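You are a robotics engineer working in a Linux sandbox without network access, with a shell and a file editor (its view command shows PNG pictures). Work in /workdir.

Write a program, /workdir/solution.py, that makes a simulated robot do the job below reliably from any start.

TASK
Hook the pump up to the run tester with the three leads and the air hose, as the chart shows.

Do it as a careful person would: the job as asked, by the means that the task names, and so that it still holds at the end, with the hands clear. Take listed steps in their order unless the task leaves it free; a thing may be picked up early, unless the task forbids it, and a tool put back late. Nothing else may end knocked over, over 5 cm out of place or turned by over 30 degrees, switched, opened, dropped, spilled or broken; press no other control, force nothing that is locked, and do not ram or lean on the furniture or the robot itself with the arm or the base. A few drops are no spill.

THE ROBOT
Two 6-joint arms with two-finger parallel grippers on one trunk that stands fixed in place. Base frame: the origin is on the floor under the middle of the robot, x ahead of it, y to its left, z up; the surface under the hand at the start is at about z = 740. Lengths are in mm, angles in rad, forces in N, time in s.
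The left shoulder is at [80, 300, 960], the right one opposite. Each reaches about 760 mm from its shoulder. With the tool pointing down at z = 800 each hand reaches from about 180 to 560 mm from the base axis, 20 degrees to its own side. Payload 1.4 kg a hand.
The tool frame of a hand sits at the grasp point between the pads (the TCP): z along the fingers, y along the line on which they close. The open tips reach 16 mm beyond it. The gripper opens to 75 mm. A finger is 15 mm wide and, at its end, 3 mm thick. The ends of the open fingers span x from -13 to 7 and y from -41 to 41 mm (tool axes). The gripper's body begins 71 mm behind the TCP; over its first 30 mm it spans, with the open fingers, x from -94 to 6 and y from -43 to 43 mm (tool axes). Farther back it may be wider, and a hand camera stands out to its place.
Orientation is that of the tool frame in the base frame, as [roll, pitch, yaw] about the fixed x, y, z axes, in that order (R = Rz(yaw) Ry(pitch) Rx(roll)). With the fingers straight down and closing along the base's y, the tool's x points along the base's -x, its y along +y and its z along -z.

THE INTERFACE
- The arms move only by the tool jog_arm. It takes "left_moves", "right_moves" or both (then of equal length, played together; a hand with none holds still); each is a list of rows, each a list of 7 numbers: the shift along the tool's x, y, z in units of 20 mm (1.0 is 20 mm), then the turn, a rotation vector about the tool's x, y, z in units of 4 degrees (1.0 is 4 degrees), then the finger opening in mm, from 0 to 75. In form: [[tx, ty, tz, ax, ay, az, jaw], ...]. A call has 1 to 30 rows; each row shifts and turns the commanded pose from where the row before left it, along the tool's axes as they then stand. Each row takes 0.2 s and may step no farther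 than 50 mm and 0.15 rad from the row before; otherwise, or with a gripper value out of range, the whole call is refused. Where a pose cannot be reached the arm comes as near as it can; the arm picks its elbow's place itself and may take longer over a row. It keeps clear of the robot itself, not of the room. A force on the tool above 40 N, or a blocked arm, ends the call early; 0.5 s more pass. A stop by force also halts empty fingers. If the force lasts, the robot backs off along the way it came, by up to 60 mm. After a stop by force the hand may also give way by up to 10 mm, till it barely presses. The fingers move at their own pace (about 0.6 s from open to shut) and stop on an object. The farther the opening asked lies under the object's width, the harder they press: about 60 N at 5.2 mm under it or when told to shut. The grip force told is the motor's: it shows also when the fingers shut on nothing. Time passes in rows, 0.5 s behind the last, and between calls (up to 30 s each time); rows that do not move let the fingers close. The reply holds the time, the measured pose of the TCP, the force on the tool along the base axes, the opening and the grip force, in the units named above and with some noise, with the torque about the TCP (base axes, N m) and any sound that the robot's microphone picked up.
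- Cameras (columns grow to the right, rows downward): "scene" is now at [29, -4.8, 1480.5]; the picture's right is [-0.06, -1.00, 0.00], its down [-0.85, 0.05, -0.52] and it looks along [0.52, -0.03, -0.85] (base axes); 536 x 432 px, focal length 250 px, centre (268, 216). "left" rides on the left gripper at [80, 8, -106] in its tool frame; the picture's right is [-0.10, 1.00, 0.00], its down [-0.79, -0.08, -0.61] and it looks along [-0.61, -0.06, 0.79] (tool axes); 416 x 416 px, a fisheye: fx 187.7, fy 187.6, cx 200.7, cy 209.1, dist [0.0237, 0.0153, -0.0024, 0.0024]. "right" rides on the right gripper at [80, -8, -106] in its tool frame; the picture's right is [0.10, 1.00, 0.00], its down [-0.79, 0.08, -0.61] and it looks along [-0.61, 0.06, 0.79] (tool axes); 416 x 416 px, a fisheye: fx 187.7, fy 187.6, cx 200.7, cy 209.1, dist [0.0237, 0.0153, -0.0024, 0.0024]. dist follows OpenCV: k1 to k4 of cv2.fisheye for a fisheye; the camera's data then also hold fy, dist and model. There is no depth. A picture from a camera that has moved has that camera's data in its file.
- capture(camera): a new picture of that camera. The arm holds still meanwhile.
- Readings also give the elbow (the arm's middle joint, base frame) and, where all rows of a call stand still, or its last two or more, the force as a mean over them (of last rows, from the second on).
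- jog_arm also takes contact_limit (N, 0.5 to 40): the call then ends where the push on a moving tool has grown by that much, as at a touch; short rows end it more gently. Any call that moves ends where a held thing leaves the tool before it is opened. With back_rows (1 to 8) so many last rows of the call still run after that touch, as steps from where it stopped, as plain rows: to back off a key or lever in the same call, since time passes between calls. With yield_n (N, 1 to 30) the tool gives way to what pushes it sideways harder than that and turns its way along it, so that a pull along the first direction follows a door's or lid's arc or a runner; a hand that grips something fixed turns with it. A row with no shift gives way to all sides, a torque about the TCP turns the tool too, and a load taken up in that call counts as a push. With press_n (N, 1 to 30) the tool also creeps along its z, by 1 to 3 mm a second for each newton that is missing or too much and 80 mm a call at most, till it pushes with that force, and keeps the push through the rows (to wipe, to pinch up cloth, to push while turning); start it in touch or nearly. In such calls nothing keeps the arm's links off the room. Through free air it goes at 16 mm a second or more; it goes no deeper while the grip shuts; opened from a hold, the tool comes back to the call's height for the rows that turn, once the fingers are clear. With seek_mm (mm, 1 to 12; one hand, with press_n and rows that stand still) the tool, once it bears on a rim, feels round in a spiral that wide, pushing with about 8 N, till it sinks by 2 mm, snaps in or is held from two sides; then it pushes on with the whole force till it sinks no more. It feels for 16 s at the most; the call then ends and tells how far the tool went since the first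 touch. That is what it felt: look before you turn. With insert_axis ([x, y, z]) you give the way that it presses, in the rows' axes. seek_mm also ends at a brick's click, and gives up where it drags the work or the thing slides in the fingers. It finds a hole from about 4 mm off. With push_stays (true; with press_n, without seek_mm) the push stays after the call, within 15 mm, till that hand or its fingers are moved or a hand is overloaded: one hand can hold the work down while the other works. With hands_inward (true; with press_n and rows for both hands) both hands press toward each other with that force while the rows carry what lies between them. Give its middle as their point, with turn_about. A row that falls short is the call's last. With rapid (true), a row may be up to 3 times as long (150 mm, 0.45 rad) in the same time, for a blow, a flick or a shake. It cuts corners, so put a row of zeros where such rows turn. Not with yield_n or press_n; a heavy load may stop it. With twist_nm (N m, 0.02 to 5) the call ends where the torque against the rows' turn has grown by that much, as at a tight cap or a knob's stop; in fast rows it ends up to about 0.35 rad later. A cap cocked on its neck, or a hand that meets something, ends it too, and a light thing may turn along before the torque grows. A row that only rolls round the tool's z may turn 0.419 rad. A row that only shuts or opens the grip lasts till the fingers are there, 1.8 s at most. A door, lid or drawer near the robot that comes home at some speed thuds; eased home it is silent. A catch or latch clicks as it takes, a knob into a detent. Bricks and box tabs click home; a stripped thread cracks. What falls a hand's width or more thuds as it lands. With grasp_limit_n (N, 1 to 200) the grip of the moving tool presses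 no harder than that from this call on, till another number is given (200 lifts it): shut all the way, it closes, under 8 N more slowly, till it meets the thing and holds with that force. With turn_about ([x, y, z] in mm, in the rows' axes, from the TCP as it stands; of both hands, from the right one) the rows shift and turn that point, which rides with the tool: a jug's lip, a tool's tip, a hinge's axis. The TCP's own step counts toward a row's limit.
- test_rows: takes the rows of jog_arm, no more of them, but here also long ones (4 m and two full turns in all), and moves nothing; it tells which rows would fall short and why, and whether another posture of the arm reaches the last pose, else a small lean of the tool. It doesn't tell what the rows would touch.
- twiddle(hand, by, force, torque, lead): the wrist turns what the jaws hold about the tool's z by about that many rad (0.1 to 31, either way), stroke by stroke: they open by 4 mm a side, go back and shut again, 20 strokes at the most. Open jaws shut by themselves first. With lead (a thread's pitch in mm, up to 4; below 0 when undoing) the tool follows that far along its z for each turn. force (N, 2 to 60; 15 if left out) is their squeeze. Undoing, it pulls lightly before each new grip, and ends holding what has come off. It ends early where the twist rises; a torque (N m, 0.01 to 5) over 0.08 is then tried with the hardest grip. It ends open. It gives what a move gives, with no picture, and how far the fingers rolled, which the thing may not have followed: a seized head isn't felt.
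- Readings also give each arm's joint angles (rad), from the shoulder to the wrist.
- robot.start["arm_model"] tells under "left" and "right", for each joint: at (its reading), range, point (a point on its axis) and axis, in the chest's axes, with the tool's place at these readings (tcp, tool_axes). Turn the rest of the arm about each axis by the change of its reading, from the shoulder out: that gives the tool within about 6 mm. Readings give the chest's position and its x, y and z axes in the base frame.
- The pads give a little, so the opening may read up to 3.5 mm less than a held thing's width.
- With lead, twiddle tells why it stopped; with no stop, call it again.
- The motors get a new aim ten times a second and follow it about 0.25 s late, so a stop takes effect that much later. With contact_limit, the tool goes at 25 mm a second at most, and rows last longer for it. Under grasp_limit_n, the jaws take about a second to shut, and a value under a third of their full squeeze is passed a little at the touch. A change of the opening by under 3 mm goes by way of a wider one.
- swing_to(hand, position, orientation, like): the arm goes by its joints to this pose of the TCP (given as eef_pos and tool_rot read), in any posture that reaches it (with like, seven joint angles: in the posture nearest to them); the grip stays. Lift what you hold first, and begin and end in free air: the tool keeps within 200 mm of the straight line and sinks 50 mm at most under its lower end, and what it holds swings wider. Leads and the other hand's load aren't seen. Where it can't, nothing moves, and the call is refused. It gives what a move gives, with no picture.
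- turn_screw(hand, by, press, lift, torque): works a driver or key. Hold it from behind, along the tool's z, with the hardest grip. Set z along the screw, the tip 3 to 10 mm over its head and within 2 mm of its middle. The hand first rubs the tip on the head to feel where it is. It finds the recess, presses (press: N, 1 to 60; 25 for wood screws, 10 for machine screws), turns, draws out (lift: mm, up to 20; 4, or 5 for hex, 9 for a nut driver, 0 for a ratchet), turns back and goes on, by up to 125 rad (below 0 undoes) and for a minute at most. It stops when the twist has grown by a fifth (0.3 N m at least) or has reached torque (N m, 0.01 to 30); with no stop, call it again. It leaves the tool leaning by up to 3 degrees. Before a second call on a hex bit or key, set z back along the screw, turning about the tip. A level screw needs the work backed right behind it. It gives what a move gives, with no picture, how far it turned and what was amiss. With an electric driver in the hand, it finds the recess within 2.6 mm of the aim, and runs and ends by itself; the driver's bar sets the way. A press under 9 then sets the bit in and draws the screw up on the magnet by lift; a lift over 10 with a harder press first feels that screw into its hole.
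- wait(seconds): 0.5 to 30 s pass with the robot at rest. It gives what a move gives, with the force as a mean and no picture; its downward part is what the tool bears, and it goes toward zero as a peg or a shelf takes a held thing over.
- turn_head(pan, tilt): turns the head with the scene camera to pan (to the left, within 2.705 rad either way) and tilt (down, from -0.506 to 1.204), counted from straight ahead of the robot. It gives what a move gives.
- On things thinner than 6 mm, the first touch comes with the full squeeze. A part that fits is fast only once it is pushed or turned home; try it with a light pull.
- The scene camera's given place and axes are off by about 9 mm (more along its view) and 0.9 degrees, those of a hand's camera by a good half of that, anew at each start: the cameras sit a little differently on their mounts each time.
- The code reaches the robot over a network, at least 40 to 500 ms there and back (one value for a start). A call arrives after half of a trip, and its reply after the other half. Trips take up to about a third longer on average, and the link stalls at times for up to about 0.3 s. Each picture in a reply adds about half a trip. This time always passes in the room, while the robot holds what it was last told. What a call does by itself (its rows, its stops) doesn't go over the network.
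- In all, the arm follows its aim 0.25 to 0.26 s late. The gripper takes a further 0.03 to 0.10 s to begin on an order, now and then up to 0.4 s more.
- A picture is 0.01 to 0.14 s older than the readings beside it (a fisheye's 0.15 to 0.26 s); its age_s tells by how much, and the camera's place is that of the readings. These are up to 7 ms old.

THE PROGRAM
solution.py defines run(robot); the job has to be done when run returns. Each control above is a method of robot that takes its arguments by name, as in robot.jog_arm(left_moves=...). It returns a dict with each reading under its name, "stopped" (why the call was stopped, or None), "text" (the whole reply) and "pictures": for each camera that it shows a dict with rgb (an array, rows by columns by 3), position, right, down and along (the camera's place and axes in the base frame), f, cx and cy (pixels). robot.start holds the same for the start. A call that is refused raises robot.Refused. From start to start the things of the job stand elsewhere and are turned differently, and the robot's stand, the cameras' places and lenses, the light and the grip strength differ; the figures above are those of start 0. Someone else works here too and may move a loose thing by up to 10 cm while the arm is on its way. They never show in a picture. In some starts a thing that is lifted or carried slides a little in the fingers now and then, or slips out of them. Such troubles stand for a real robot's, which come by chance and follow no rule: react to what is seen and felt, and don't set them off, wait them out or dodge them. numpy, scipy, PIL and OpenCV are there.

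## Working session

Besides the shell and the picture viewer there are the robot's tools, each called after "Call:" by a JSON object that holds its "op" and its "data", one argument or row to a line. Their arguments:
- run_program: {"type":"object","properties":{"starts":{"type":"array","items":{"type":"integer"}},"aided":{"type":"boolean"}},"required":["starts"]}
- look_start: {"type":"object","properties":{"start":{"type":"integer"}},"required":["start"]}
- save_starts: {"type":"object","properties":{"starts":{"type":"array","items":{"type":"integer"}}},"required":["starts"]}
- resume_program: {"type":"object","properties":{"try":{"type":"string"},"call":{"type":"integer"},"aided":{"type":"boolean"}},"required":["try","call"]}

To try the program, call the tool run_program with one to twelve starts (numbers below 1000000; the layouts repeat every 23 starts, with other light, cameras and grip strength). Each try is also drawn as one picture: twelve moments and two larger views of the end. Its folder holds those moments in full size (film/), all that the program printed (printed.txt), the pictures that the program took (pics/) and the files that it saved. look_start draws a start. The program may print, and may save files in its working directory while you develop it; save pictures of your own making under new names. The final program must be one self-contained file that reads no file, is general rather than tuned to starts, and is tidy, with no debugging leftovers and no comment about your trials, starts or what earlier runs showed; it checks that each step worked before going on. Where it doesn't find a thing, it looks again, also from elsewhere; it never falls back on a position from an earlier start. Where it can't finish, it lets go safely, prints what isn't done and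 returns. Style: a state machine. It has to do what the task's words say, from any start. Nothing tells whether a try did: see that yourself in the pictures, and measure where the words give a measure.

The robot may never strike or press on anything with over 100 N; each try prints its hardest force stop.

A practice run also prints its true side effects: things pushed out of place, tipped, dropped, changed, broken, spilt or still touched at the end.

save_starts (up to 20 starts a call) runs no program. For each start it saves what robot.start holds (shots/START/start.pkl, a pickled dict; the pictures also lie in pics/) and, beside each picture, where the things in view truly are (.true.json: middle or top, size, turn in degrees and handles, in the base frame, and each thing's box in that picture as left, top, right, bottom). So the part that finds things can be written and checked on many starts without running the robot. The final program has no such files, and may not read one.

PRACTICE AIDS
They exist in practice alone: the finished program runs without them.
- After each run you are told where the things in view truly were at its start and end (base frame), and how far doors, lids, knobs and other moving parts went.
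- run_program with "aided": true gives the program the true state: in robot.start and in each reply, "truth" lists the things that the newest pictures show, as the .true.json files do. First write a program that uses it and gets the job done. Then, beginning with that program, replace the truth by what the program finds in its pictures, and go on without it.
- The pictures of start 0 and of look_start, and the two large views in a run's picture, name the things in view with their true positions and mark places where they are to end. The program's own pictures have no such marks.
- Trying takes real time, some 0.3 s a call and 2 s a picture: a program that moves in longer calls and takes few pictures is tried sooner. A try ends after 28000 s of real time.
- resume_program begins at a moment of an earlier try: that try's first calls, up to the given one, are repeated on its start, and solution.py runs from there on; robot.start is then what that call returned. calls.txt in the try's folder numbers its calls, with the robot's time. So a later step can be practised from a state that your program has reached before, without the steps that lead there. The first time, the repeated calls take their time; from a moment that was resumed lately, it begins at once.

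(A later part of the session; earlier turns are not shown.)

```bash
cd /workdir; cat src/e_arm.py src/z_run.py; head -c 1500 src/y_faces.py | cut -c1-160
```

```text
# --------------------------------------------------------------------- arms

class Setback(Exception):
    """A step did not work; the job may go on another way."""


FINGER = np.array([[7, 0, 16], [7, 3, 16], [-8, 0, 16], [-8, 3, 16], [6, 8, -5], [5, 25, -55], [5, 26, -70],
                   [5, 0, -70], [-70, 0, -48], [-88, 0, -66], [-88, 20, -66]], float)
EDGES = np.linspace(FINGER[[0, 2]], FINGER[[7, 8]], 50).reshape(-1, 3)
BODY = corners((-94, 6, -46, 46, -105, -67))
EYE = np.array([80.0, 0, -106])
CAMERA = corners((66, 92, -24, 24, -122, -104))
WRIST = corners((-50, 45, -42, 42, -205, -115))
HULL = np.vstack([filled(part) for part in (BODY, CAMERA, WRIST)])
FINGER_HULL = np.vstack([FINGER[:4], filled(FINGER)])
STIFFNESS = 1000 * np.array([80, 80, 80, 10, 10, 10])  # N mm per rad, joint by joint
SLACK = np.array([16, 20, 10, 22, 16, 12]) / 1000  # rad; a joint that turns back stands still for less than this
TUG = 10  # N; a cable that holds back harder would loosen plugs or drag the pump
BACKLASH = 0.0023  # rad either way between motor and link, in the one joint that gravity does not load


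def fingers(opening):
    return [(FINGER + [0, opening / 2, 0]) * [1, side, 1] for side in (1, -1)]


def lowest(poses, opening):
    """The height of the hand's lowest point over the table."""
    return carry(poses, np.vstack([*fingers(opening), HULL]))[..., 2].min(-1) - TABLE


class Arm:
    """One arm with its camera.  All its poses are true ones, by its calibration."""

    def __init__(self, robot, name):
        self.robot, self.name = robot, name
        self.side = 1 if name == 'left' else -1
        self.chain = Chain(robot.start['arm_model'][name], np.array(robot.start['chest position']))
        self.sightings, self.tips, self.touches = [], [], []
        self.balance = np.ones(3, np.float32)
        self.load = np.zeros(6)
        self.sounds = []
        self.swivel = robot.start[name + '_joint angles'][0]
        self.note(robot.start)
        self.mount = inv(self.chain.forward(self.angles)) @ View(robot.start['pictures'][name]).pose
        self.adjust(np.zeros(13))
        self.jaw = min(75.0, self.opening)
        self.parking = shift(200, 540 * self.side, 1000) @ turn(z=55 * self.side) @ hand(20)

    def adjust(self, fit):
        """Take on a calibration: joint offsets, the camera's seat, and the error of its ranges in per cent."""
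        self.fit, self.bias, self.stretch = fit, np.radians(fit[:6]), fit[12] / 100
        self.camera = self.mount @ shift(*fit[6:9]) @ turn(*fit[9:12])

    def note(self, reply):
        reading = shift(*reply[self.name + '_eef_pos'])
        reading[:3, :3] = Rotation.from_euler('xyz', reply[self.name + '_tool_rot']).as_matrix()
        motors = np.array(reply[self.name + '_joint angles'])[Chain.JOINTS]
        self.swivel = np.clip(self.swivel, motors[0] - BACKLASH, motors[0] + BACKLASH)
        self.lag = np.r_[motors[0] - self.swivel, np.zeros(5)]
        self.angles = self.chain.solve(reading[None], motors)[0][0] - self.lag
        self.opening = reply[self.name + '_opening']
        for heard in re.findall('heard:.*', reply.get('text', '')):
            self.sounds += re.findall('snap|click|pop', heard)

    def true(self, angles):
        """The joints' true angles at these readings."""
        return angles + self.bias + self.chain.sag(angles)

    @property
    def pose(self):
        return self.chain.forward(self.true(self.angles))

    @property
    def latched(self):
        return bool(self.sounds) and self.sounds[-1] != 'pop'

    def solve(self, poses):
        """Joint readings for true poses, and their room to the stops (below 0: out of reach)."""
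        angles, reached = self.chain.solve(np.asarray(poses))
        angles -= self.bias + self.chain.sag(angles - self.bias)
        return angles, np.where(reached, self.chain.room(angles), -1)

    def jog(self, rows, **options):
        reply = self.robot.jog_arm(**{self.name + '_moves': rows}, **options)
        self.note(reply)
        return reply['stopped']

    def still(self, count):
        return [[0.0] * 6 + [self.jaw]] * count

    def follow(self, postures, **options):
        """Go through these postures; tells why the arm stopped early, if it did."""
        stopped = None
        while len(postures) and not stopped:
            start, self.load = self.angles + self.load, np.zeros(6)
            postures = np.vstack([self.sweep([start, postures[0]], 46, 8), *postures[1:]])
            poses, postures = self.chain.forward(np.vstack([start, postures[:29]])), postures[29:]
            steps = inv(poses[:-1]) @ poses[1:]
            rows = np.column_stack([steps[:, :3, 3] / 20, rotvec(steps) / 4, np.full(len(steps), self.jaw)]).tolist()
            stopped = self.jog(rows + self.still(0 if options else 1), **options)
        return stopped

    def haul(self, postures):
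        """Follow the postures slowly, as long as the cable follows; a single stop may be the joints' friction."""
        stopped, place = self.follow(postures, contact_limit=TUG), None
        while stopped and 'as was asked' in stopped:
            if place is not None and distance(place, self.pose) < 20:
                return 'the cable is caught'
            place = self.pose
            postures = postures[np.abs(postures - self.angles).sum(1).argmin():]
            stopped = self.follow(postures, contact_limit=TUG)
        return stopped

    def go(self, postures):
        stopped = self.follow(postures) if self.jaw else self.haul(postures)
        if stopped:
            raise Setback(stopped)

    def straight(self, goal, step, load=0.0):
        """Aims on the straight way to a pose, the last one beyond it by a load."""
        postures, room = self.solve(line(self.pose, goal, step, np.abs(load - self.load).max() / 0.025))
        if room.min() < -0.02:
            raise Setback('the arm does not reach')
        return postures + np.linspace(self.load, load + np.zeros(6), len(postures) + 1)[1:]

    def move(self, goal, step=15):
        self.go(self.straight(goal, step))

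    def press(self, goal, force, point):
        """Aim at a pose and, by the give of the joints, beyond it, so as to bear on a point with a force."""
        _, pivots, axes = self.chain.links(self.true(self.angles))
        aims = self.straight(goal, 3, np.cross(axes[0], point - pivots[0]) @ force / STIFFNESS)
        stopped = self.follow(aims)
        if not stopped:
            self.load = aims[-1] - self.angles
        return stopped

    def rise(self, height):
        """Lift the hand straight up, or up and back as far as the arm reaches."""
        goals = np.array([shift(-back, 0, height * part) @ self.pose for part in (1, 0.5) for back in (0, 25)])
        self.move(goals[(self.solve(goals)[1] > 0).argmax()])

    def approach(self, goal, way):
        """Come to a pose along a way, each joint with its slack taken up, so that the hand can go straight on."""
        (before, there), room = self.solve([shift(*-way) @ goal, goal])
        if room.min() < -0.02:
            raise Setback('the arm does not reach')
        before += np.where(there > before - 0.001, -SLACK, SLACK)
        self.swivel = before[0]
        stopped = self.follow([*self.sweep([self.angles, before], 15), before, *self.sweep([before, there], 4), there])
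        if stopped:
            raise Setback(stopped)

    def settle(self, goal, way, tolerances, tries):
        """Approach a pose again and again, till the hand is within the tolerances along x, y and z."""
        for _ in range(tries):
            self.approach(goal, way)
            if (np.abs(self.pose - goal)[:3, 3] < tolerances).all():
                break

    def touch_down(self, goal):
        """Sink toward a pose that should put the fingertips on the table; tells how far above it they touch."""
        for _ in range(2):
            self.follow(self.straight(shift(z=-16) @ goal, 4), contact_limit=7)
            if self.pose[2, 3] < goal[2, 3] + 4:
                break
        return self.pose[2, 3] - goal[2, 3]

    def grip(self, opening):
        aim, self.jaw = self.angles + self.load, float(opening)
        self.jog(self.still(2))
        self.load = aim - self.angles

    def clearance(self, angles, opening, solids):
        """For each posture the least distance of hand, wrist and forearm from the solids."""
        if not len(angles):
            return np.zeros(0)
        poses, joints, axes = self.chain.links(self.true(angles))
        blade = FINGER_HULL + [0, opening / 2, 0]
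        points = carry(poses, np.vstack([HULL, blade, blade * [1, -1, 1]]))
        forearm = np.linspace(joints[:, 2], joints[:, 3], 6, axis=1)
        motor = np.linspace(joints[:, 4], joints[:, 4] + 40 * self.side * axes[:, 4], 3, axis=1)
        radii = np.repeat([0, 52, 38], [part.shape[1] for part in (points, forearm, motor)])
        points = np.concatenate([points, forearm, motor], 1)
        least = np.full(len(poses), np.inf)
        for frame, boxes in solids:
            local = carry(inv(frame), points).astype(np.float32)
            for box in np.reshape(boxes, (-1, 3, 2)).astype(np.float32):
                gaps = np.maximum(box[:, 0] - local, local - box[:, 1])
                outside = np.linalg.norm(np.maximum(gaps, 0), axis=2) + np.minimum(gaps.max(2), 0)
                least = np.minimum(least, (outside - radii).min(1))
        return least

    def sweep(self, postures, step, degrees=6):
        """Postures on the way through the given ones, near enough for a row each."""
        way = []
        for start, end in zip(postures, postures[1:]):
            poses = self.chain.forward(np.linspace(start, end, 11))
            moves = inv(poses[:-1]) @ poses[1:]
            longest = max(np.linalg.norm(moves[:, :3, 3], axis=1).max() / step,
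                          np.linalg.norm(rotvec(moves), axis=1).max() / degrees)
            way.extend(np.linspace(start, end, int(10 * longest) + 2)[1:])
        return np.array(way)

    def travel(self, goal, solids, margin=20, step=36, height=100):
        """Go to a pose through free air, over the cables, by the first of several ways that is clear."""
        ends = np.array([self.pose, goal])
        ends[:, 2, 3] += np.maximum(0, height - lowest(ends, self.jaw))
        home = shift(300, 250 * self.side, 960) @ hand(15)
        raised = [shift(-back, 0, up) @ ends for back, up in ((0, 0), (45, 0), (0, 60), (60, 60), (110, 130), (0, 190))]
        for way in (*raised, *([first, home, last] for first, last in raised), []):
            postures, room = self.solve([*way, goal])
            if room[-1] < 0:
                break
            angles = self.sweep([self.angles, *postures[room >= 0]], step)
            check = np.vstack([self.angles, angles])
            gaps = self.clearance(check, self.jaw, solids)
            heights = lowest(self.chain.forward(self.true(check)), self.jaw)
            if (gaps.min() >= min(margin, gaps[0] - 1, gaps[-1] - 1)
                    and heights.min() >= min(40, heights[0] - 8, heights[-1] - 8)):
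                self.go(angles)
                if distance(self.pose, goal) > 15:
                    self.move(goal)
                if distance(self.pose, goal) > 25:
                    raise Setback('the arm fell short')
                return
        raise Setback('no free way')

    def look(self):
        view = View(self.robot.capture(camera=self.name)['pictures'][self.name])
        self.angles = self.chain.solve((view.pose @ inv(self.mount))[None], self.angles)[0][0] - self.lag
        view.pose = self.pose @ self.camera
        for part in (*fingers(self.opening), BODY, WRIST):
            blot(view.free, view.image_of(carry(inv(self.camera), filled(part))))
        view.free[np.hypot(*(np.indices(view.free.shape).T - view.centre[::-1]).T) > 208] = 0
        view.free = cv2.erode(view.free, np.ones((7, 7)))
        return view

    def sight_tips(self):
        """Note where the fingertips show against the mat."""
        view = self.look()
        colour = blur(view.rgb - view.rgb.mean(2, keepdims=True), 0.6)
        along, across = np.meshgrid(np.arange(-26, 26, 0.25), np.arange(-22, 22, 0.25), indexing='ij')
        for side in (1, -1):
            tip = np.array([6.5, side * (self.opening / 2 + 1.5), 16])
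            end, shaft = view.image_of(carry(inv(self.camera), [tip, tip + [0, 2 * side, -12]]))
            ahead = (end - shaft) / np.linalg.norm(end - shaft)
            aside = np.array([-ahead[1], ahead[0]])
            pixels = end + along[..., None] * ahead + across[..., None] * aside
            patch = np.linalg.norm(cv2.remap(colour, pixels.astype(np.float32), None, cv2.INTER_CUBIC), axis=2)
            level = (np.median(patch[along > 0]) + np.percentile(patch[along < -18], 10)) / 2
            labels = cv2.connectedComponents((patch < level).astype(np.uint8))[1]
            if labels[0].any():
                finger = labels == np.bincount(labels[0][labels[0] > 0]).argmax()
                reach = along[finger].max()
                middle = across[finger & (along > reach - 4)].mean()
                self.tips.append((view, tip, end + reach * ahead + middle * aside))

    def tip_errors(self):
        if not self.tips:
            return np.zeros((0, 2))
        views, tips, pixels = zip(*self.tips)
        return views[0].image_of(carry(inv(self.camera), tips)) - pixels

    def misfit(self):
        """How far the calibration is from all that was seen and felt, in units of the expected error."""
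        parts = [self.fit / [0.7, 0.7, 0.7, 2.5, 2.5, 3, 4, 4, 6, 0.35, 0.35, 0.35, 1.5], self.tip_errors() / 0.5]
        if self.sightings:
            panels, angles, seen = map(np.array, zip(*self.sightings))
            middles = np.array([[panel.middle] for panel in panels])
            seen[:, :3, 3] += self.stretch * carry(seen, middles)[:, 0]
            eyes = self.chain.forward(self.true(angles)) @ self.camera
            offsets = inv([panel.pose for panel in panels]) @ eyes @ seen
            parts += [(carry(offsets, middles) - middles) / 0.8, rotvec(offsets) / 0.7]
        if self.touches:
            parts.append(lowest(self.chain.forward(self.true(np.array(self.touches))), 22) / 0.8)
        return np.concatenate([part.ravel() for part in parts])


def refit(arms, panels):
    """Fit the calibration of the arms and the places of the panels together."""
    before = [panel.pose for panel in panels]

    def errors(values):
        moves = values[26:].reshape(2, 4)
        for arm, fit in zip(arms, values[:26].reshape(2, 13)):
            arm.adjust(fit.copy())
        for panel, pose, move in zip(panels, before, moves):
            panel.pose = pose @ shift(*move[:3]) @ turn(z=move[3])
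        standing = [(panel.pose[2, 3] - TABLE - panel.height, heading(panel.pose) / 0.5) for panel in panels]
        return np.concatenate([moves[:, :2].ravel() / 100, *standing, *(arm.misfit() for arm in arms)])

    start = np.concatenate([*(arm.fit for arm in arms), np.zeros(8)])
    errors(least_squares(errors, start, loss='soft_l1', f_scale=1.5, ftol=1e-4).x)


def run(robot):
    Job(robot).run()


# --------------------------------------------- the two front panels, 1 px a mm

PUMP_FACE = """
/9j/4AAQSkZJRgABAQAAAQABAAD/2wBDAAYEBQYFBAYGBQYHBwYIChAKCgkJChQODwwQFxQYGBcUFhYaHSUfGhsjHBYWICwgIyYnKSopGR8tMC0oMCUo
KSj/2wBDAQcHBwoIChMKChMoGhYaKCgoKCgoKCgoKCgoKCgoKCgoKCgoKCgoKCgoKCgoKCgoKCgoKCgoKCgoKCgoKCgoKCj/wAARCAAwAH8DASIAAhEB
AxEB/8QAHAAAAQUBAQEAAAAAAAAAAAAABQABAgMGBAcI/8QAMxAAAQMEAQMCBQMBCQAAAAAAAQIDBAAFBhESEyExB1EUFkFhkxVVcSIXMjVSY4GhscH/
xAAaAQEAAgMBAAAAAAAAAAAAAAAAAgMBBAUG/8QAIxEAAgIBAwMFAAAAAAAAAAAAAAECEQMEEzEFElIUMlGRsf/aAAwDAQACEQMRAD8AyPp9ZpGW5H+m
LuLkUdNTnUCeXj6arc2701jzrxcrZHyWV8Tb+PW3GGv6hsaPKgHoASfUAkjywv8A8r0gTF4nn+SS7lAnORbkhpUd2Owp0KKUkFJ14NSKmzAPYxZ2LK9c
3sqmpYaeWxwEPa1KT50AfH3o8z6WCTYRdIuRyFMqY66AqOASOOxvvXbFaftPpVdGbjAlpnXRchcdhEdTi08z2CtD+n/ethicxMr06Q0GZLLsaF0XUvsq
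bIUEd9bHegs8qawdlrCo2R3PIJTLLqUlTbccLIJOh9aIXX05iWt+1sysmmBdyXwZ1GBG9b79+1aKRbJd39CokaAyt6SGUOBtI7q4q2QPvqlPuDmVX/FP
062XJCLW4ZEtUiOpsI0nXEb8n+KCzDwcYtU27s29GRXRvruKZYfdg8WnVjyEq33olM9M3Y+WwLKL88UyY63i6WhtPE+NUfsl2GSZmzOv8O5RUxXyi3Qk
w1htB8dRata3WouwV/arYux7wX/+xSxZ5lkWDxMfeWibeb0tCUdRTrMDm2kfdW64X8bsrMGDKTkN1f8AjEF1ppqAVL4Dyoj6Ct96i30y8hYx6WzcWrKg
B2Y6xGWvr/UNggePeqsyy8ORbfbrDCmxYklstuzRBWVMtDsUpGt7NLABiemUW446q8W7Jn345ZU6jbAG9A9jXnGIW97IbuuE7OWwlKCorCd+K+krCzAj
YAtm0IkJhtRnEpMhsoWTo7JBr539MGFSchmR0nipyO4kK9ia1Ndklj08pxdNFmFKU0mG2MStkh9TLeUcnU72OA768696scwqA1HZfXkqg09vpq6f97Xt
RcWW5zINstq7emKYaiVSeQ0oaPjXfvVtrtV0LloiyYXRat61KU8VghY+mhXlH1HUc7v4dHZh4mbRi0CTGkqt+RrkOMoKykN+1ZzHn1uFwPOFQB13r1
```

```bash
cd /workdir/dev; cat trace_job.py; cat mk.sh final.sh; cat exp_hose.py; cat sub.py; cat t80.py; cat sv.py
```

```text
"dev wrapper: runs core.Job with logging"
from harness import *
import core, copy
from core import *
def slim(v):
    w=copy.copy(v); w.rgb=v.rgb.astype('u1'); w.free=v.free.astype('u1'); return w
class Enough(BaseException): pass
STATES='draw_back find_panels calibrate survey search fish inspect pick lift lay_down bring measure enter push regrip reseat withdraw release set_aside put_down get_clear verify give_up'.split()
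def main(robot,limit=2500,patch=None):
    sys.stdout=open('out.txt','w',buffering=1); spy=Spy(robot); log=[]; t0=time.time(); job=Job(spy); cur=['']; last={}
    if patch: patch(job,spy)
    def pl(p): return f"{p.kind} {p.arm.name} cost {p.cost:.0f} plug {pstr(p.handle)} open {p.opening} lean {np.degrees(np.arcsin(p.grasp[0,2])):.0f} gx {p.grasp[0,3]:.1f} -> {pstr(p.target) if p.target is not None else job.lead.labels[p.panel]}" if p else 'None'
    def true(P):
        c=(P@shift(-12))[:3,3]; T=[t for t in spy.truth if 'plug' in t['name'] and job.lead.name.split()[0].replace('air','hose') in t['name']]
        if not T: return ''
        t=min(T,key=lambda t:np.linalg.norm(np.array(t['centre'])-c))
        return f"true d {np.array(t['centre'])-c} z {t['centre'][2]} yaw {t.get('yaw')} tilt {t.get('tilt')}"
    def wrap(cls,name,after=None,state=False):
        f=getattr(cls,name)
        def g(*a,**k):
            if state and name=='survey' and spy.t>limit: raise Enough()
            if state: cur[0]=name; print(f'== {name} #{spy.n} t={spy.t:.0f} real={time.time()-t0:.0f}',job.lead.name)
            try: r=f(*a,**k)
            except Exception as e:
                if state and not isinstance(e,Setback): traceback.print_exc(file=sys.stdout)
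                raise
            if after: after(r,*a)
            return r
        g.__name__=name; setattr(cls,name,g)
    def keep(v,who):
        log.append(dict(tag=cur[0],view=slim(v),who=who,n=spy.n,truth=spy.truth,lead=job.lead.name,plan=job.plan and {k:(job.panels.index(x) if k=='panel' and x else x) for k,x in vars(job.plan).items() if k!='arm'},
             panels=[p.pose for p in job.panels],arms=[dict(camera=a.camera,bias=a.bias,fit=a.fit,pose=a.pose,angles=a.angles,balance=a.balance,opening=a.opening) for a in job.arms],plugged=[[job.panels.index(p) for p in l.plugged] for l in job.leads],failures=job.planner and list(job.planner.failures)))
    wrap(Arm,'look',lambda r,s:keep(r,s.name)); wrap(Job,'look_over',lambda r,s:keep(r,'scene'))
    after=dict(
      calibrate=lambda r,s:[print(' ',a.name,len(a.sightings),a.fit,pstr(p.pose),np.abs(a.tip_errors()).max(1),'misfit %.1f'%np.abs(a.misfit()).max()) for a,p in zip(s.arms,s.panels)],
      survey=lambda r,s:r==s.inspect and print('  aim',s.lead.name,pstr(s.aim[1]),s.aim[0].name),
      search=lambda r,s:r==s.inspect and print('  aim',s.lead.name,pstr(s.aim[1]),s.aim[0].name),
      inspect=lambda r,s:(print('  plan',pl(s.plan)),print('  ',true(s.plan.handle))), fish=lambda r,s:print('  plan',pl(s.plan)),
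      pick=lambda r,s:print('  opening',s.plan.arm.opening,'grasp',pstr(s.plan.grasp)),
      set_aside=lambda r,s:s.plan.target is not None and print('  aside',pstr(s.plan.target)),
      measure=lambda r,s:print('  socket',pstr(s.socket),'d',(s.socket-s.lead.socket(s.plan.panel))[:3,3],true(s.held())))
    for n in STATES: wrap(Job,n,after.get(n),True)
    wrap(core,'seat_of',lambda r,*a:print('  held','None' if r is None else 'z%.1f/p%.0f'%((r@shift(-12))[2,3],rotvec(r)[1])))
    wrap(Panel,'align',lambda r,*a:cur[0]=='measure' and print('  match %.2f'%r[1]))
    wrap(Arm,'touch_down',lambda r,s,goal:(last.update(goal=goal),print('  touch',(s.pose-goal)[:3,3],rotvec(inv(goal)@s.pose))))
    wrap(Arm,'press',lambda r,s,*a:cur[0]=='pick' and print('  pressed',(s.pose-last['goal'])[:3,3]))
    wrap(Arm,'grip',lambda r,s,*a:cur[0]=='pick' and print('  grip',a,s.opening,spy.last[s.name+'_grasp_force'],(s.pose-last['goal'])[:3,3],spy.last[s.name+'_force']))
    wrap(Arm,'approach',lambda r,s,g,w:print('   settled',pstr(inv(job.socket)@job.held())) if cur[0]=='enter' else print('   came',(s.pose-g)[:3,3]))
    wrap(Job,'bear',lambda r,s,sh,F=0:print('   #%d bear'%spy.n,np.array(sh),F,'->',pstr(inv(job.socket)@job.held()),spy.last[s.plan.arm.name+'_force'],s.plan.arm.opening,s.plan.arm.sounds))
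    try: job.run()
    except Enough: print('time cap')
    except Exception: traceback.print_exc(file=sys.stdout)
    finally:
        msg=f"real {time.time()-t0:.0f} t {spy.t:.0f} calls {spy.n} pics {spy.npic} plugged {[len(l.plugged) for l in job.leads]} setbacks {[l.setbacks for l in job.leads]} rounds {job.rounds}"
        print(msg); pickle.dump(log,open('log.pkl','wb')); pickle.dump(({a:b for a,b in robot.start.items() if a!='pictures'},spy.log),open('calls.pkl','wb')); sys.stdout.close(); sys.stdout=sys.__stdout__; print(msg)
#!/bin/bash
cd /workdir; python3 dev/build.py
cat > solution.py <<F
import sys; sys.path.insert(0,'/workdir/dev')
import trace_job
def run(robot): trace_job.main(robot,${1:-2500})
F
echo "# $(md5sum dev/core.py)" >> solution.py
#!/bin/bash
cd /workdir; python3 dev/build.py; cat src/*.py > solution.py; python3 -m py_compile solution.py && md5sum solution.py && wc solution.py
"hose only, with extra random moves to gather pictures of coils"
import core, numpy as np
from core import *
def patch(job,spy,extra=7):
    rng=np.random.default_rng(int(abs(spy.start['left_eef_pos'][0]*1000+spy.start['right_eef_pos'][1]*100)))
    for l in job.leads[:3]: l.setbacks=999
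    hose=job.leads[3]; choose=Planner.choose; spots0=core.SPOTS; st=dict(first=None)
    def ch(self,lead,plug,arms,ground):
        if len(lead.plugged)==1:
            if st['first'] is None: st['first']=job.rounds
            if job.rounds<st['first']+extra:
                core.SPOTS=spots0@turn(z=st.setdefault(job.rounds,rng.choice([0,100,-100,180])))
                try: p=cheapest(list(self.moving(lead,plug,arms,ground,25)))
                finally: core.SPOTS=spots0
                if p and p.cost<200: return p
        return choose(self,lead,plug,arms,ground)
    Planner.choose=ch
def sub(f,*pairs):
    f='/workdir/'+f; s=open(f).read()
    for a,b in pairs:
        assert s.count(a)==1,(f,a,s.count(a)); s=s.replace(a,b)
    open(f,'w').write(s)
import re,glob,collections,numpy as np
rows=[]
for d in sorted(glob.glob('/workdir/runs/0[23]*')):
    try: txt=open(d+'/out.txt').read()
    except: continue
    m=re.search(r'plugged \[(.*?)\] setbacks \[(.*?)\] rounds (\d+)',txt)
    if not m: continue
    seq=[];rounds=collections.Counter(); rel=[]
    for blk in txt.split('== survey')[1:]:
        k=re.search(r'== (?:inspect|search) #\d+ t=\d+ real=\d+ (\w+)',blk)
        if not k: continue
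        c={'air':'H','red':'r','blue':'b','purple':'p'}[k[1]]
        rounds[c]+=1; seq.append(c+('*' if '== release' in blk else ''))
    print(d.split('/')[-1].ljust(12),m[1].replace(', ',''),m[2].ljust(12),''.join(seq))
"sv.py run lo hi [step]: scene pictures, rectified, with detections and truth"
from vw import *
from t81 import truths
L=load(sys.argv[1]); lo,hi=int(sys.argv[2]),int(sys.argv[3]); lead=int(sys.argv[4]) if len(sys.argv)>4 else 3; step=int(sys.argv[5]) if len(sys.argv)>5 else 1
ims=[];labs=[]
for e in [e for e in L if e['who']=='scene' and lo<=e['n']<=hi and e['tag']=='survey'][::step][:16]:
    v,P,leads,sol,_=setup(e); g=Ground(v,*Job.TABLE_AREA,leads,sol); res=1.9; y1=P[0].pose[1,3]+(120 if lead in (1,3) else 330)
    x,y=np.mgrid[600:160:-res,y1:y1-760:-res]
    im=v.sample(v.rgb,np.stack([x,y,0*x+747],-1),cv2.INTER_CUBIC)*g.balance
    im=(255*(np.clip(im,0,255)/255)**0.8).astype('u1')[...,::-1].copy(); px=lambda p:(int((y1-p[1])/res),int((600-p[0])/res))
    for s,p in g.plugs(leads[lead])[:3]:
        a,b=carry(p,[[16,0,0],[38,0,0]]); cv2.arrowedLine(im,px(a),px(b),(255,255,255),1,tipLength=0.4); cv2.putText(im,'%.2f'%s,px(b),0,0.35,(255,255,255))
    for t in truths(e,leads[lead]):
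        if t['centre'][2]<795: cv2.circle(im,px(t['centre']),13,(0,0,0),1)
    ims.append(im); labs.append(str(e['n']))
mont(ims,4,'/workdir/v/a.png',1,labs)
```

```bash
cd /workdir/dev; cat t87.py t88.py t89.py; cat brief.py stat.py; nproc; free -g
```

```text
import re,glob,sys,numpy as np,collections,pickle
def rounds(d):
    txt=open(d+'/out.txt').read(); out=[]; plugged=collections.defaultdict(list)
    for blk in txt.split('== survey')[1:]:
        k=re.search(r'== (?:inspect|search) #(\d+) t=\d+ real=\d+ (\w+)',blk)
        if not k: continue
        r=dict(run=d.split('/')[-1],n=int(k[1]),lead=k[2],plugged=list(plugged[k[2]]),kind=None,ok='== release' in blk,blk=blk,done=sum(len(v)==2 for v in plugged.values()))
        p=re.search(r'  plan (\w+) (\w+) cost (\S+) plug \[(\S+) (\S+) \S+ \| (\S+).*? lean (\S+) .*-> (.*)',blk)
        if p:
            r.update(kind=p[1],arm=p[2],cost=float(p[3]),plug=np.array(p.groups()[3:6],float),lean=p[7])
            t=re.match(r'\[(\S+) (\S+) \S+ \| (\S+)',p[8])
            if t: r['target']=np.array(t.groups(),float)
        r['trouble']=re.findall(r'\n([a-z_]+: .*)',blk)
        if r['ok']:
            s=re.findall(r'socket \[(\S+) (\S+)',blk)
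            if s: plugged[k[2]].append(np.array(s[-1],float))
        out.append(r)
    return out
if __name__=='__main__':
  rows=[]
  for a in sys.argv[2:]:
    for d in sorted(glob.glob(f'/workdir/runs/{a}*')):
        R=[r for r in rounds(d) if r['lead']==sys.argv[1]]
        for i,r in enumerate(R[:-1]):
            if r['kind']=='move' and not r['trouble']:
                nx=R[i+1]; left=next((k for k,q in enumerate(R[i+1:]) if q['ok']),99)
                v=r['target'][:2]-r['plugged'][0] if r['plugged'] else np.zeros(2)
                rows.append((np.linalg.norm(v),f"{r['run'][:3]}/{r['run'][9:]:>3} v {v.round().astype(int)} from {r['plug'].astype(int)} to {r['target'].astype(int)} -> {nx['kind']} {nx.get('cost')} {nx['plug'].astype(int) if nx['kind'] in ('plug','move') else ''} left {left} done {r['done']}"))
  for r in sorted(rows): print(re.sub(r'\[ +','[',re.sub(' +',' ',r[1])))
from t87 import *
rows=[]
for a in sys.argv[1:]:
  for d in sorted(glob.glob(f'/workdir/runs/{a}*')):
    A=rounds(d)
    for lead in ('air','red','blue','purple'):
        R=[r for r in A if r['lead']==lead]
        for i,r in enumerate(R[:-1]):
            if r['kind']=='move' and r['plugged'] and not any(t.startswith('pick') for t in r['trouble']):
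                v=r['target'][:2]-r['plugged'][0]; w=lambda a:(a+180)%360-180
                m=r['target'][:2]-r['plug'][:2]
                rows.append((lead=='air',np.linalg.norm(v),abs(w(r['target'][2]-r['plug'][2])),abs(w(np.degrees(np.arctan2(m[1],m[0]))-r['plug'][2])),abs(w(np.degrees(np.arctan2(v[1],v[0]+150))-r['target'][2])),R[i+1]['ok'],bool(r['trouble']),next((k for k,q in enumerate(R[i+1:]) if q['ok']),99)))
X=np.array(rows,float)
for h in (1,0):
    S=X[X[:,0]==h]; print('hose' if h else 'lead')
    for k,nm,b in ((1,'dist',[0,120,150,200,260,320,500]),(2,'turn',[0,45,90,120,150,181]),(3,'dir vs pin',[0,45,90,135,181]),(4,'head vs away',[0,30,60,90,120,181])):
        print(' ',nm,*[f"| <{hi}: n{m.sum()} ok{S[m,5].mean():.2f} tr{S[m,6].mean():.2f} l{np.minimum(S[m,7],6).mean():.1f}" for lo,hi in zip(b,b[1:]) for m in [(S[:,k]>=lo)&(S[:,k]<hi)] if m.any()])
from harness import *
from core import *
import glob,re
ok=[];bad=[]
for a in sys.argv[1:]:
  for d in sorted(glob.glob(f'/workdir/runs/{a}*')):
    st,log=pickle.load(open(d+'/calls.pkl','rb'))
    for n,(k,kw,r) in enumerate(log):
        if k!='jog_arm': continue
        arm='left' if 'left_moves' in kw else 'right'
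        P=shift(*r[arm+'_eef_pos']); P[:3,:3]=Rotation.from_euler('xyz',r[arm+'_tool_rot']).as_matrix()
        cam=carry(P,CAMERA); H=carry(P,HULL); c=cam[cam[:,0].argmin()]; h=H[H[:,0].argmin()]
        m=re.search(r"would meet the robot's body; short by (\S+)",r['text'])
        if m: bad.append((d[-12:],n+1,arm,c,h,m[1]))
        elif h[0]<200 and abs(h[1])<450: ok.append(np.r_[c,h])
last=None
for b in bad:
    if last is None or np.abs(b[3]-last).max()>6: print(*b)
    last=b[3]
ok=np.array(ok); o=ok[(ok[:,2]<900)]; o=o[np.argsort(o[:,0])]; _,i=np.unique((o[:,:3]/[8,30,15]).round(),axis=0,return_index=True); print(o[np.sort(i)][:30].round())
import sys,re,glob
runs=[r.split('/')[-1] for a in sys.argv[1:] for r in sorted(glob.glob(f'/workdir/runs/{a}*' if '_' not in a else f'/workdir/runs/{a}'))]
for run in runs:
    print('#####',run); out=''; F=None
    for l in open(f'/workdir/runs/{run}/out.txt'):
        l=l.rstrip(); f=lambda s:re.sub(r'\[(-?\d+)\.\d (-?\d+)\.\d \d+\.\d \| (-?\d+)\.\d [-\d. ]+\]',r'(\1,\2,\3)',s)
        if l.startswith('== survey'): out+='\n'+l.split()[2]
        elif l.startswith('  aim'): aim=' '+f(l[6:]).replace(' lead','').replace('air ','').replace('left','L').replace('right','R'); out+=' '+aim.split()[0][:4]
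        elif l.startswith('  plan'): out+=' '+re.sub(r' open [\d.]+| gx [-\d.]+| plug(?= \()| -> $','',f(l[7:]+' ')).replace('left','L').replace('right','R').replace(' cost ','').replace(' lean 49','').replace('lean ','l').replace(' -> ','>').rstrip('-> ')
        elif l.startswith('  opening'): out+=' o%.0f'%float(l.split()[1])
        elif l.startswith('  aside'): out+=' aside'+f(l[8:])
        elif l.startswith('== release'): out+=f' OK{F}'
        elif l.startswith('== enter'): F=None
        elif l.startswith('== withdraw'): out+=' miss'+last
        elif l.startswith(('== search','== fish','== verify','== put_down','== regrip','== reseat')): out+=' '+l.split()[1].upper()
        elif l.startswith('  held'): out+='' if l.endswith('/p0') else ' '+l[7:]
        elif ' bear ' in l:
            m=re.search(r'\] (\d+) -> \[(\S+) (\S+) (\S+)',l); last='%s(%.0f,%.0f,%.0f)'%(m[1],*map(float,m.groups()[1:]))
            if F is None and l.endswith("'snap']"): F=m[1]
        elif l.startswith('   <'):
            for k in ('thud','pop','blocked','leant','left the tool','passed its limit','out of reach'):
                if k in l: out+=f' <{k}>'
        elif not l.startswith((' ','==')): out+=' !! '+l[:90 if l.startswith('real') else 60]+(aim if l.startswith('inspect') else '')
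    print(out.lstrip('\n'))
import sys,re,glob,numpy as np,collections
C=collections.defaultdict(collections.Counter)
for a in sys.argv[1:]:
  for d in sorted(glob.glob(f'/workdir/runs/{a}*')):
    txt=open(d+'/out.txt').read()
    for blk in txt.split('== survey')[1:]:
        m=re.search(r'== (?:inspect|search) #\d+ t=\d+ real=\d+ (\w+)',blk)
        if not m: continue
        c=C['hose' if m[1]=='air' else 'lead']; c['rounds']+=1
        if 'no plug of' in blk: c['noplug']+=1
        p=re.search(r'  plan (\w+) .*\n(?: +true d \[([^\]]*)\])?',blk)
        if p:
            c[p[1]]+=1
            ph=p[1]!='pull' and p[2] and np.linalg.norm(np.array(p[2].split(),float)[:2]-[8,0])>22
            if ph: c['phantom plan']+=1
            elif 'pick: ' in blk: c['pickfail '+p[1]]+=1
        for k in ('does not show','askew','is caught','== release','not between','== search'):
            if k in blk: c[k]+=1
for k,c in C.items(): print(k,dict(c))
2
               total        used        free      shared  buff/cache   available
Mem:               3           0           3           0           0           3
Swap:              0           0           0
```

```bash
cd /workdir/dev; python3 brief.py 033_start102 033_start100 | cut -c1-210; grep -l "does not show" ../runs/033*/out.txt
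```

```text
##### 033_start102
#58 purp move R72 (472,121,-110) l-25>(394,70,-60) o11 !! lift: the cable is caught PUT_DOWN
#76 purp move L118 (476,124,-109) l-20>(394,70,-60) o11
#95 blue move R75 (495,-108,58)>(422,35,60) o11
#112 blue plug R-5 (459,-87,54)>NEUTRAL o11 OK15
#137 blue move R38 (407,-2,81) l25>(450,35,-30) o11
#155 blue plug L-7 (458,40,11)>U2 o11 OK15
#180 purp plug L8 (390,76,-97)>Z2 o11 OK12
#202 purp pull L97 (414,205,121) l-25>(282,210,121) o2
#219 purp plug L1 (319,137,-62)>START o11 OK12
#243 red move L40 (348,257,-122) l0>(450,315,30) o11
#264 red plug L-8 (416,293,23)>U1 o11 miss0(-9,2,-3) miss0(-7,2,-2) miss0(-10,1,-5) z1.7/p-14 OK15
#325 red move L88 (336,285,-121) l0>(394,245,60) o11
#345 red move L43 (357,211,68) l25>(478,35,30) o11
#370 red move R229 (472,40,48)>(422,105,60) o11
#389 red pull L204 (323,152,42) l0>(338,280,42) o2
#410 red move L233 (426,110,35) l20>(394,210,60) o12 !! lay_down: the cable is caught PUT_DOWN
#434 red move R88 (412,177,120) l25>(422,70,60) !! pick: the fingers shut to 0.0 mm <out of reach>
#449 red pull L199 (356,193,38) l0>(366,315,38) o2
#469 red pull L203 (345,244,41) l0>(310,350,41) o2
#485 red plug R-4 (427,201,74)>LINE o11 z4.2/p18 z2.2/p-6 miss0(-8,-4,-3) z4.5/p18 miss0(-10,-3,-2) z4.8/p12 miss0(-8,-3,-4) z4.8/p4 miss0(-10,-4,-7) miss0(-8,-3,-8) z4.5/p18 miss0(-8,-1,-2) z4.5/p18 miss0(-9,-
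#602 red pull L244 (410,98,178) l-25>(394,385,178) o1
#618 <passed its limit> !! survey: stopped in row 11 (left hand): the force on the tool
#620 red pull L100 (412,334,5) l25>(394,105,5) o1
#637 red pull L147 (428,107,20) l25>(338,315,20) o2
#658 hose plug R-6 (368,-37,91)>FLOW o14 OK15
#683 hose move R38 (318,-44,95) l0>(394,-35,0) o14
#700 hose plug L2 (403,-27,41)>OUT o14 OK15
#725 red move L67 (257,240,-139) l0>(422,420,-30) o12
#741 red pull L92 (397,487,43) l0>(310,280,43) o2
#757 red pull L113 (360,297,173) l-25>(422,105,173) o1
#774 red move L113 (255,239,169) l0>(394,280,60) o11
#790 red plug L13 (377,276,74)>LINE o11 z-0.5/p6 miss0(-12,2,-9) z-0.7/p6 miss0(-14,6,-10) OK12
#840 VERIFY RESEAT REGRIP OK12
#857 VERIFY !! All eight plugs are home. !! real 1766 t 2299 calls 864 pics 124 plugged [2, 2, 2, 2] setbacks [4, 0, 1, 0] rounds 34
##### 033_start100
#57 purp plug L4 (382,234,-91)>Z2 o11 OK15
#83 purp plug L1 (442,237,-38)>START o11 OK12
#107 red plug L-7 (415,98,-64)>U1 o11 !! measure: the plug sits too far askew aside(422,210,-60)
#130 red plug L-7 (427,214,-57)>U1 o11 OK12
#153 red plug L3 (377,79,-43)>LINE o11 OK12
#179 hose move R45 (343,-98,120) l0>(478,-385,30) o14
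#198 hose move R53 (322,-200,109) l25>(394,-210,60) o14
#215 hose plug R-7 (384,-210,88)>FLOW o14 OK15
#238 hose move R48 (356,-421,-118) l0>(478,-420,0) o14
#254 hose move R233 (394,-357,-53) l0>(394,-420,0) !! pick: the fingers came down on something
#263 hose pull R261 (370,-267,139) l-25>(366,-140,139) o4
#278 SEARCH hose pull L97 (358,-155,170) l-25>(338,-35,170) !! pick: the fingers shut to 0.1 mm
#305 blue move R71 (245,-169,135) l0>(422,-420,30) <out of reach> <out of reach> <out of reach> <out of reach> <out of reach> <out of reach> !! pick: the fingers came down on something
#316 blue move R108 (246,-169,133) l0>(422,-420,30) <out of reach> <out of reach> <out of reach> <out of reach> <out of reach> <out of reach> !! pick: the fingers came down on something
#328 blue pull R98 (289,-212,140) l-25>(366,-35,140) <out of reach> o1
#345 blue move R66 (309,-31,170) l-20>(422,-315,0) o11
#365 blue plug R-6 (414,-319,20)>NEUTRAL o11 OK12
#388 blue pull R126 (306,-260,178) l-25>(338,35,178) <out of reach> o1
#403 blue move R47 (241,-12,164) l20>(394,-245,-60) o11
#420 hose !! inspect: no plug of the air hose lies here hose (410,-192,95) R
#427 blue move R85 (361,-341,-101) l0>(394,-140,-60) o12
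#444 blue pull L210 (308,-165,78) l-25>(282,35,78) o0
#462 blue plug L-1 (394,-139,-34)>U2 o11 miss0(-8,-0,-4) miss0(-8,0,-2) OK18
#515 hose move L59 (368,-159,-105) l25>(394,-140,-60) !! pick: the fingers came down on something
#533 hose plug L13 (362,-167,-106)>OUT !! pick: the fingers came down on something
#553 hose plug L59 (359,-170,-108)>OUT o13 !! bring: the cable is caught aside(394,-140,-60)
#580 SEARCH hose plug L1 (376,-121,-89)>OUT o13 miss0(-2,1,0) z1.2/p-16 miss0(-1,1,-3) miss9(-9,-0,-7) miss5(-7,0,-8) miss0(-7,2,-5) miss0(-2,1,-8) miss0(-5,-0,-10) miss0(-1,2,1) !! withdraw: the plug does not 
#686 SEARCH hose pull R95 (363,-106,94) l25>(310,0,94) o4
#709 hose pull R202 (263,-29,66) l0>(310,-280,66) !! pick: the fingers shut to 0.0 mm
#726 hose pull R212 (261,-93,159) l0>(338,-280,159) !! pick: the fingers came down on something
#735 hose pull R243 (298,0,51) l0>(310,-280,51) !! pick: the fingers shut to 0.0 mm
#749 hose pull R249 (291,-49,67) l0>(310,-245,67) !! pick: the fingers came down on something
#760 hose pull R243 (292,-61,60) l0>(310,-245,60) o3
#781 hose pull R103 (267,-149,68) l25>(310,-350,68) !! pick: the fingers came down on something
#793 hose pull R142 (289,-127,50) l0>(450,-350,50) !! pick: the fingers came down on something
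#802 hose pull R185 (313,-83,156) l-25>(394,-350,156) o4
#817 hose plug R3 (462,-295,50)>OUT o14 miss9(-10,1,-1) miss9(-10,-0,-2) miss9(-9,-1,-3) miss9(-11,1,-1) z1.0/p14 z-3.5/p-16 miss9(-10,-0,-5) miss9(-10,1,-2) miss0(-0,-2,-1) miss0(-11,-4,-9) !! withdraw: the pl
#908 hose plug L20 (386,-223,-16)>OUT o14 REGRIP miss0(-5,0,-3) miss0(-6,1,-3) miss0(-7,2,-3) miss0(-9,1,-7) miss0(-4,1,-0) miss0(-4,-0,-4) z5.8/p-10 !! measure: the plug sits too far askew aside(394,-140,-60)
#1000 SEARCH hose pull L145 (340,-113,21) l0>(310,35,21) o3
#1030 hose move R73 (345,49,19) l0>(394,-280,-60) o14
#1049 hose pull R140 (317,-207,61) l0>(394,-315,61) o4
#1065 hose plug R28 (417,-270,57)>OUT o13 miss0(-2,-2,-3) miss0(0,-3,-6) miss0(-1,-3,-4) miss9(-10,-0,-1) z0.5/p10 z-2.2/p-16 miss9(-10,-0,-2) miss0(-12,-1,-9) z-3.5/p22 miss0(-10,-2,-2) miss0(-0,-2,-3) !! with
#1175 hose move L75 (398,-259,-39)>(394,-140,-60) o14
#1192 SEARCH hose move R66 (396,-110,-1) l25>(394,-280,-60) o14
#1214 hose plug L65 (397,-271,-37)>OUT o14 REGRIP miss0(-6,0,-3) miss0(-6,1,-5) miss0(-6,1,-5) miss0(-9,1,-7) miss0(-15,3,-8) OK15
#1292 VERIFY !! All eight plugs are home. !! real 2705 t 3343 calls 1299 pics 186 plugged [2, 2, 2, 2] setbacks [1, 2, 0, 16] rounds 46
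../runs/033_start106/out.txt
../runs/033_start108/out.txt
```

```bash
cd /workdir/dev; python3 t88.py 02 031 033; python3 t89.py 031 032 033 | head -70
```

```text
hose
  dist | <120: n23 ok0.26 tr0.04 l3.3 | <150: n19 ok0.16 tr0.00 l4.2 | <200: n21 ok0.38 tr0.00 l2.8 | <260: n12 ok0.17 tr0.00 l3.9 | <320: n3 ok0.67 tr0.00 l2.0 | <500: n4 ok0.50 tr0.50 l1.8
  turn | <45: n32 ok0.12 tr0.06 l4.5 | <90: n22 ok0.55 tr0.05 l2.0 | <120: n11 ok0.27 tr0.00 l3.0 | <150: n11 ok0.27 tr0.00 l3.2 | <181: n6 ok0.17 tr0.00 l2.8
  dir vs pin | <45: n15 ok0.40 tr0.07 l2.7 | <90: n30 ok0.30 tr0.03 l3.8 | <135: n21 ok0.19 tr0.00 l3.7 | <181: n16 ok0.25 tr0.06 l2.8
  head vs away | <30: n34 ok0.12 tr0.00 l4.1 | <60: n16 ok0.06 tr0.12 l4.7 | <90: n14 ok0.64 tr0.00 l1.8 | <120: n15 ok0.60 tr0.00 l1.5 | <181: n3 ok0.00 tr0.33 l4.3
lead
  dist | <120: n26 ok0.38 tr0.04 l2.0 | <150: n61 ok0.56 tr0.05 l1.5 | <200: n63 ok0.49 tr0.03 l1.6 | <260: n19 ok0.58 tr0.11 l1.0 | <320: n10 ok0.60 tr0.00 l1.2 | <500: n6 ok0.83 tr0.00 l0.2
  turn | <45: n46 ok0.50 tr0.11 l1.7 | <90: n53 ok0.72 tr0.00 l0.7 | <120: n30 ok0.57 tr0.00 l1.3 | <150: n21 ok0.43 tr0.00 l1.7 | <181: n35 ok0.29 tr0.09 l2.5
  dir vs pin | <45: n47 ok0.70 tr0.00 l0.9 | <90: n38 ok0.50 tr0.08 l2.0 | <135: n42 ok0.52 tr0.02 l1.6 | <181: n58 ok0.40 tr0.07 l1.5
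  head vs away | <30: n63 ok0.46 tr0.03 l1.8 | <60: n26 ok0.58 tr0.04 l1.0 | <90: n37 ok0.57 tr0.03 l1.1 | <120: n33 ok0.61 tr0.03 l1.5 | <181: n26 ok0.46 tr0.12 l2.0
/031_start81 158 left [167.9  85.3 860.3] [152.2 130.9 944.6] 10.0
/031_start81 189 left [175.1  61.5 831. ] [175.1  61.5 831. ] 7.0
/031_start88 651 right [ 330.3 -247.   905.2] [ 200.2 -152.6  882.3] 10.0
/031_start91 461 right [ 178.8 -105.8  863. ] [ 178.8 -105.8  863. ] 7.0
/032_start81 288 right [325.    6.5 859.6] [165.1  33.6 825.8] 3.0
033_start100 310 right [ 286.6 -233.3  927.4] [ 154.2 -140.4  912.8] 7.0
033_start100 323 right [ 285.1 -237.   906. ] [ 157.3 -137.6  893.8] 3.0
033_start100 338 right [ 170.4 -142.4  830.6] [ 163.6 -164.2  925. ] 8.0
033_start100 396 right [ 178.5 -228.1  829.9] [ 178.5 -228.1  829.9] 7.0
033_start104 425 left [169.3 -34.5 862.5] [169.3 -34.5 862.5] 4.0
033_start104 429 left [170.5 -35.8 847.3] [170.5 -35.8 847.3] 4.0
033_start104 436 left [170.2 -34.9 861. ] [170.2 -34.9 861. ] 4.0
033_start104 439 left [169.6 -35.5 851.5] [169.6 -35.5 851.5] 4.0
033_start104 448 left [170.7 -37.1 860.9] [170.7 -37.1 860.9] 4.0
033_start104 607 left [ 305.8 -235.9  934.9] [ 160.4 -256.1  865.6] 3.0
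033_start104 623 left [ 297.  -235.9  961.4] [ 152.1 -253.8  890.3] 13.0
033_start104 625 left [ 304.2 -235.5  937.7] [ 158.3 -253.3  868.5] 3.0
033_start104 641 left [ 298.1 -238.6  962.7] [ 153.1 -257.6  892. ] 13.0
033_start104 643 left [ 304.3 -235.3  937.8] [ 158.8 -255.5  868.5] 4.0
033_start104 659 left [ 300.3 -238.   957.1] [ 154.9 -255.5  886.8] 12.0
033_start104 660 left [ 305.3 -234.7  936.9] [ 159.7 -252.6  867.3] 4.0
033_start104 676 left [ 300.  -237.   957.5] [ 155.  -255.8  886.9] 10.0
033_start104 677 left [ 303.9 -235.4  939. ] [ 158.3 -252.7  869.1] 4.0
033_start111 107 right [169.8 142.3 859.4] [166.  123.6 954.6] 13.0
033_start111 492 right [ 226.8 -183.6  858. ] [ 204.6 -211.7  948.2] 8.0
[[ 135. -177.  895.  135. -177.  895.]
 [ 155.  -51.  900.  155.  -51.  900.]
 [ 159. -173.  899.  159. -173.  899.]
 [ 160. -195.  866.  160. -195.  866.]
 [ 160. -196.  887.  160. -196.  887.]
 [ 163.   70.  886.  163.   70.  886.]
 [ 163.   60.  866.  163.   60.  866.]
 [ 165.   70.  841.  165.   70.  841.]
 [ 167. -151.  861.  167. -151.  861.]
 [ 168. -152.  878.  168. -152.  878.]
 [ 168. -318.  873.  168. -318.  873.]
 [ 169.  -35.  874.  169.  -35.  874.]
 [ 169.  143.  857.  166.  125.  953.]
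 [ 170.   51.  894.  170.   51.  894.]
 [ 171. -142.  846.  164. -164.  941.]
 [ 171.   66.  874.  171.   66.  874.]
 [ 171. -142.  831.  164. -164.  925.]
 [ 171. -111.  869.  171. -111.  869.]
 [ 172.   52.  895.  172.   52.  895.]
 [ 173. -144.  873.  166. -165.  968.]
 [ 173.  302.  832.  171.  288.  928.]
 [ 173.  305.  879.  173.  305.  879.]
 [ 174. -144.  847.  168. -166.  941.]
 [ 174. -109.  862.  174. -109.  862.]
 [ 174.  302.  840.  170.  288.  936.]
 [ 174. -105.  874.  174. -105.  874.]
 [ 175.  -84.  895.  175.  -84.  895.]
 [ 175.   41.  898.  175.   41.  898.]
 [ 175.    3.  876.  175.    3.  876.]
 [ 176.  -83.  886.  176.  -83.  886.]]
```

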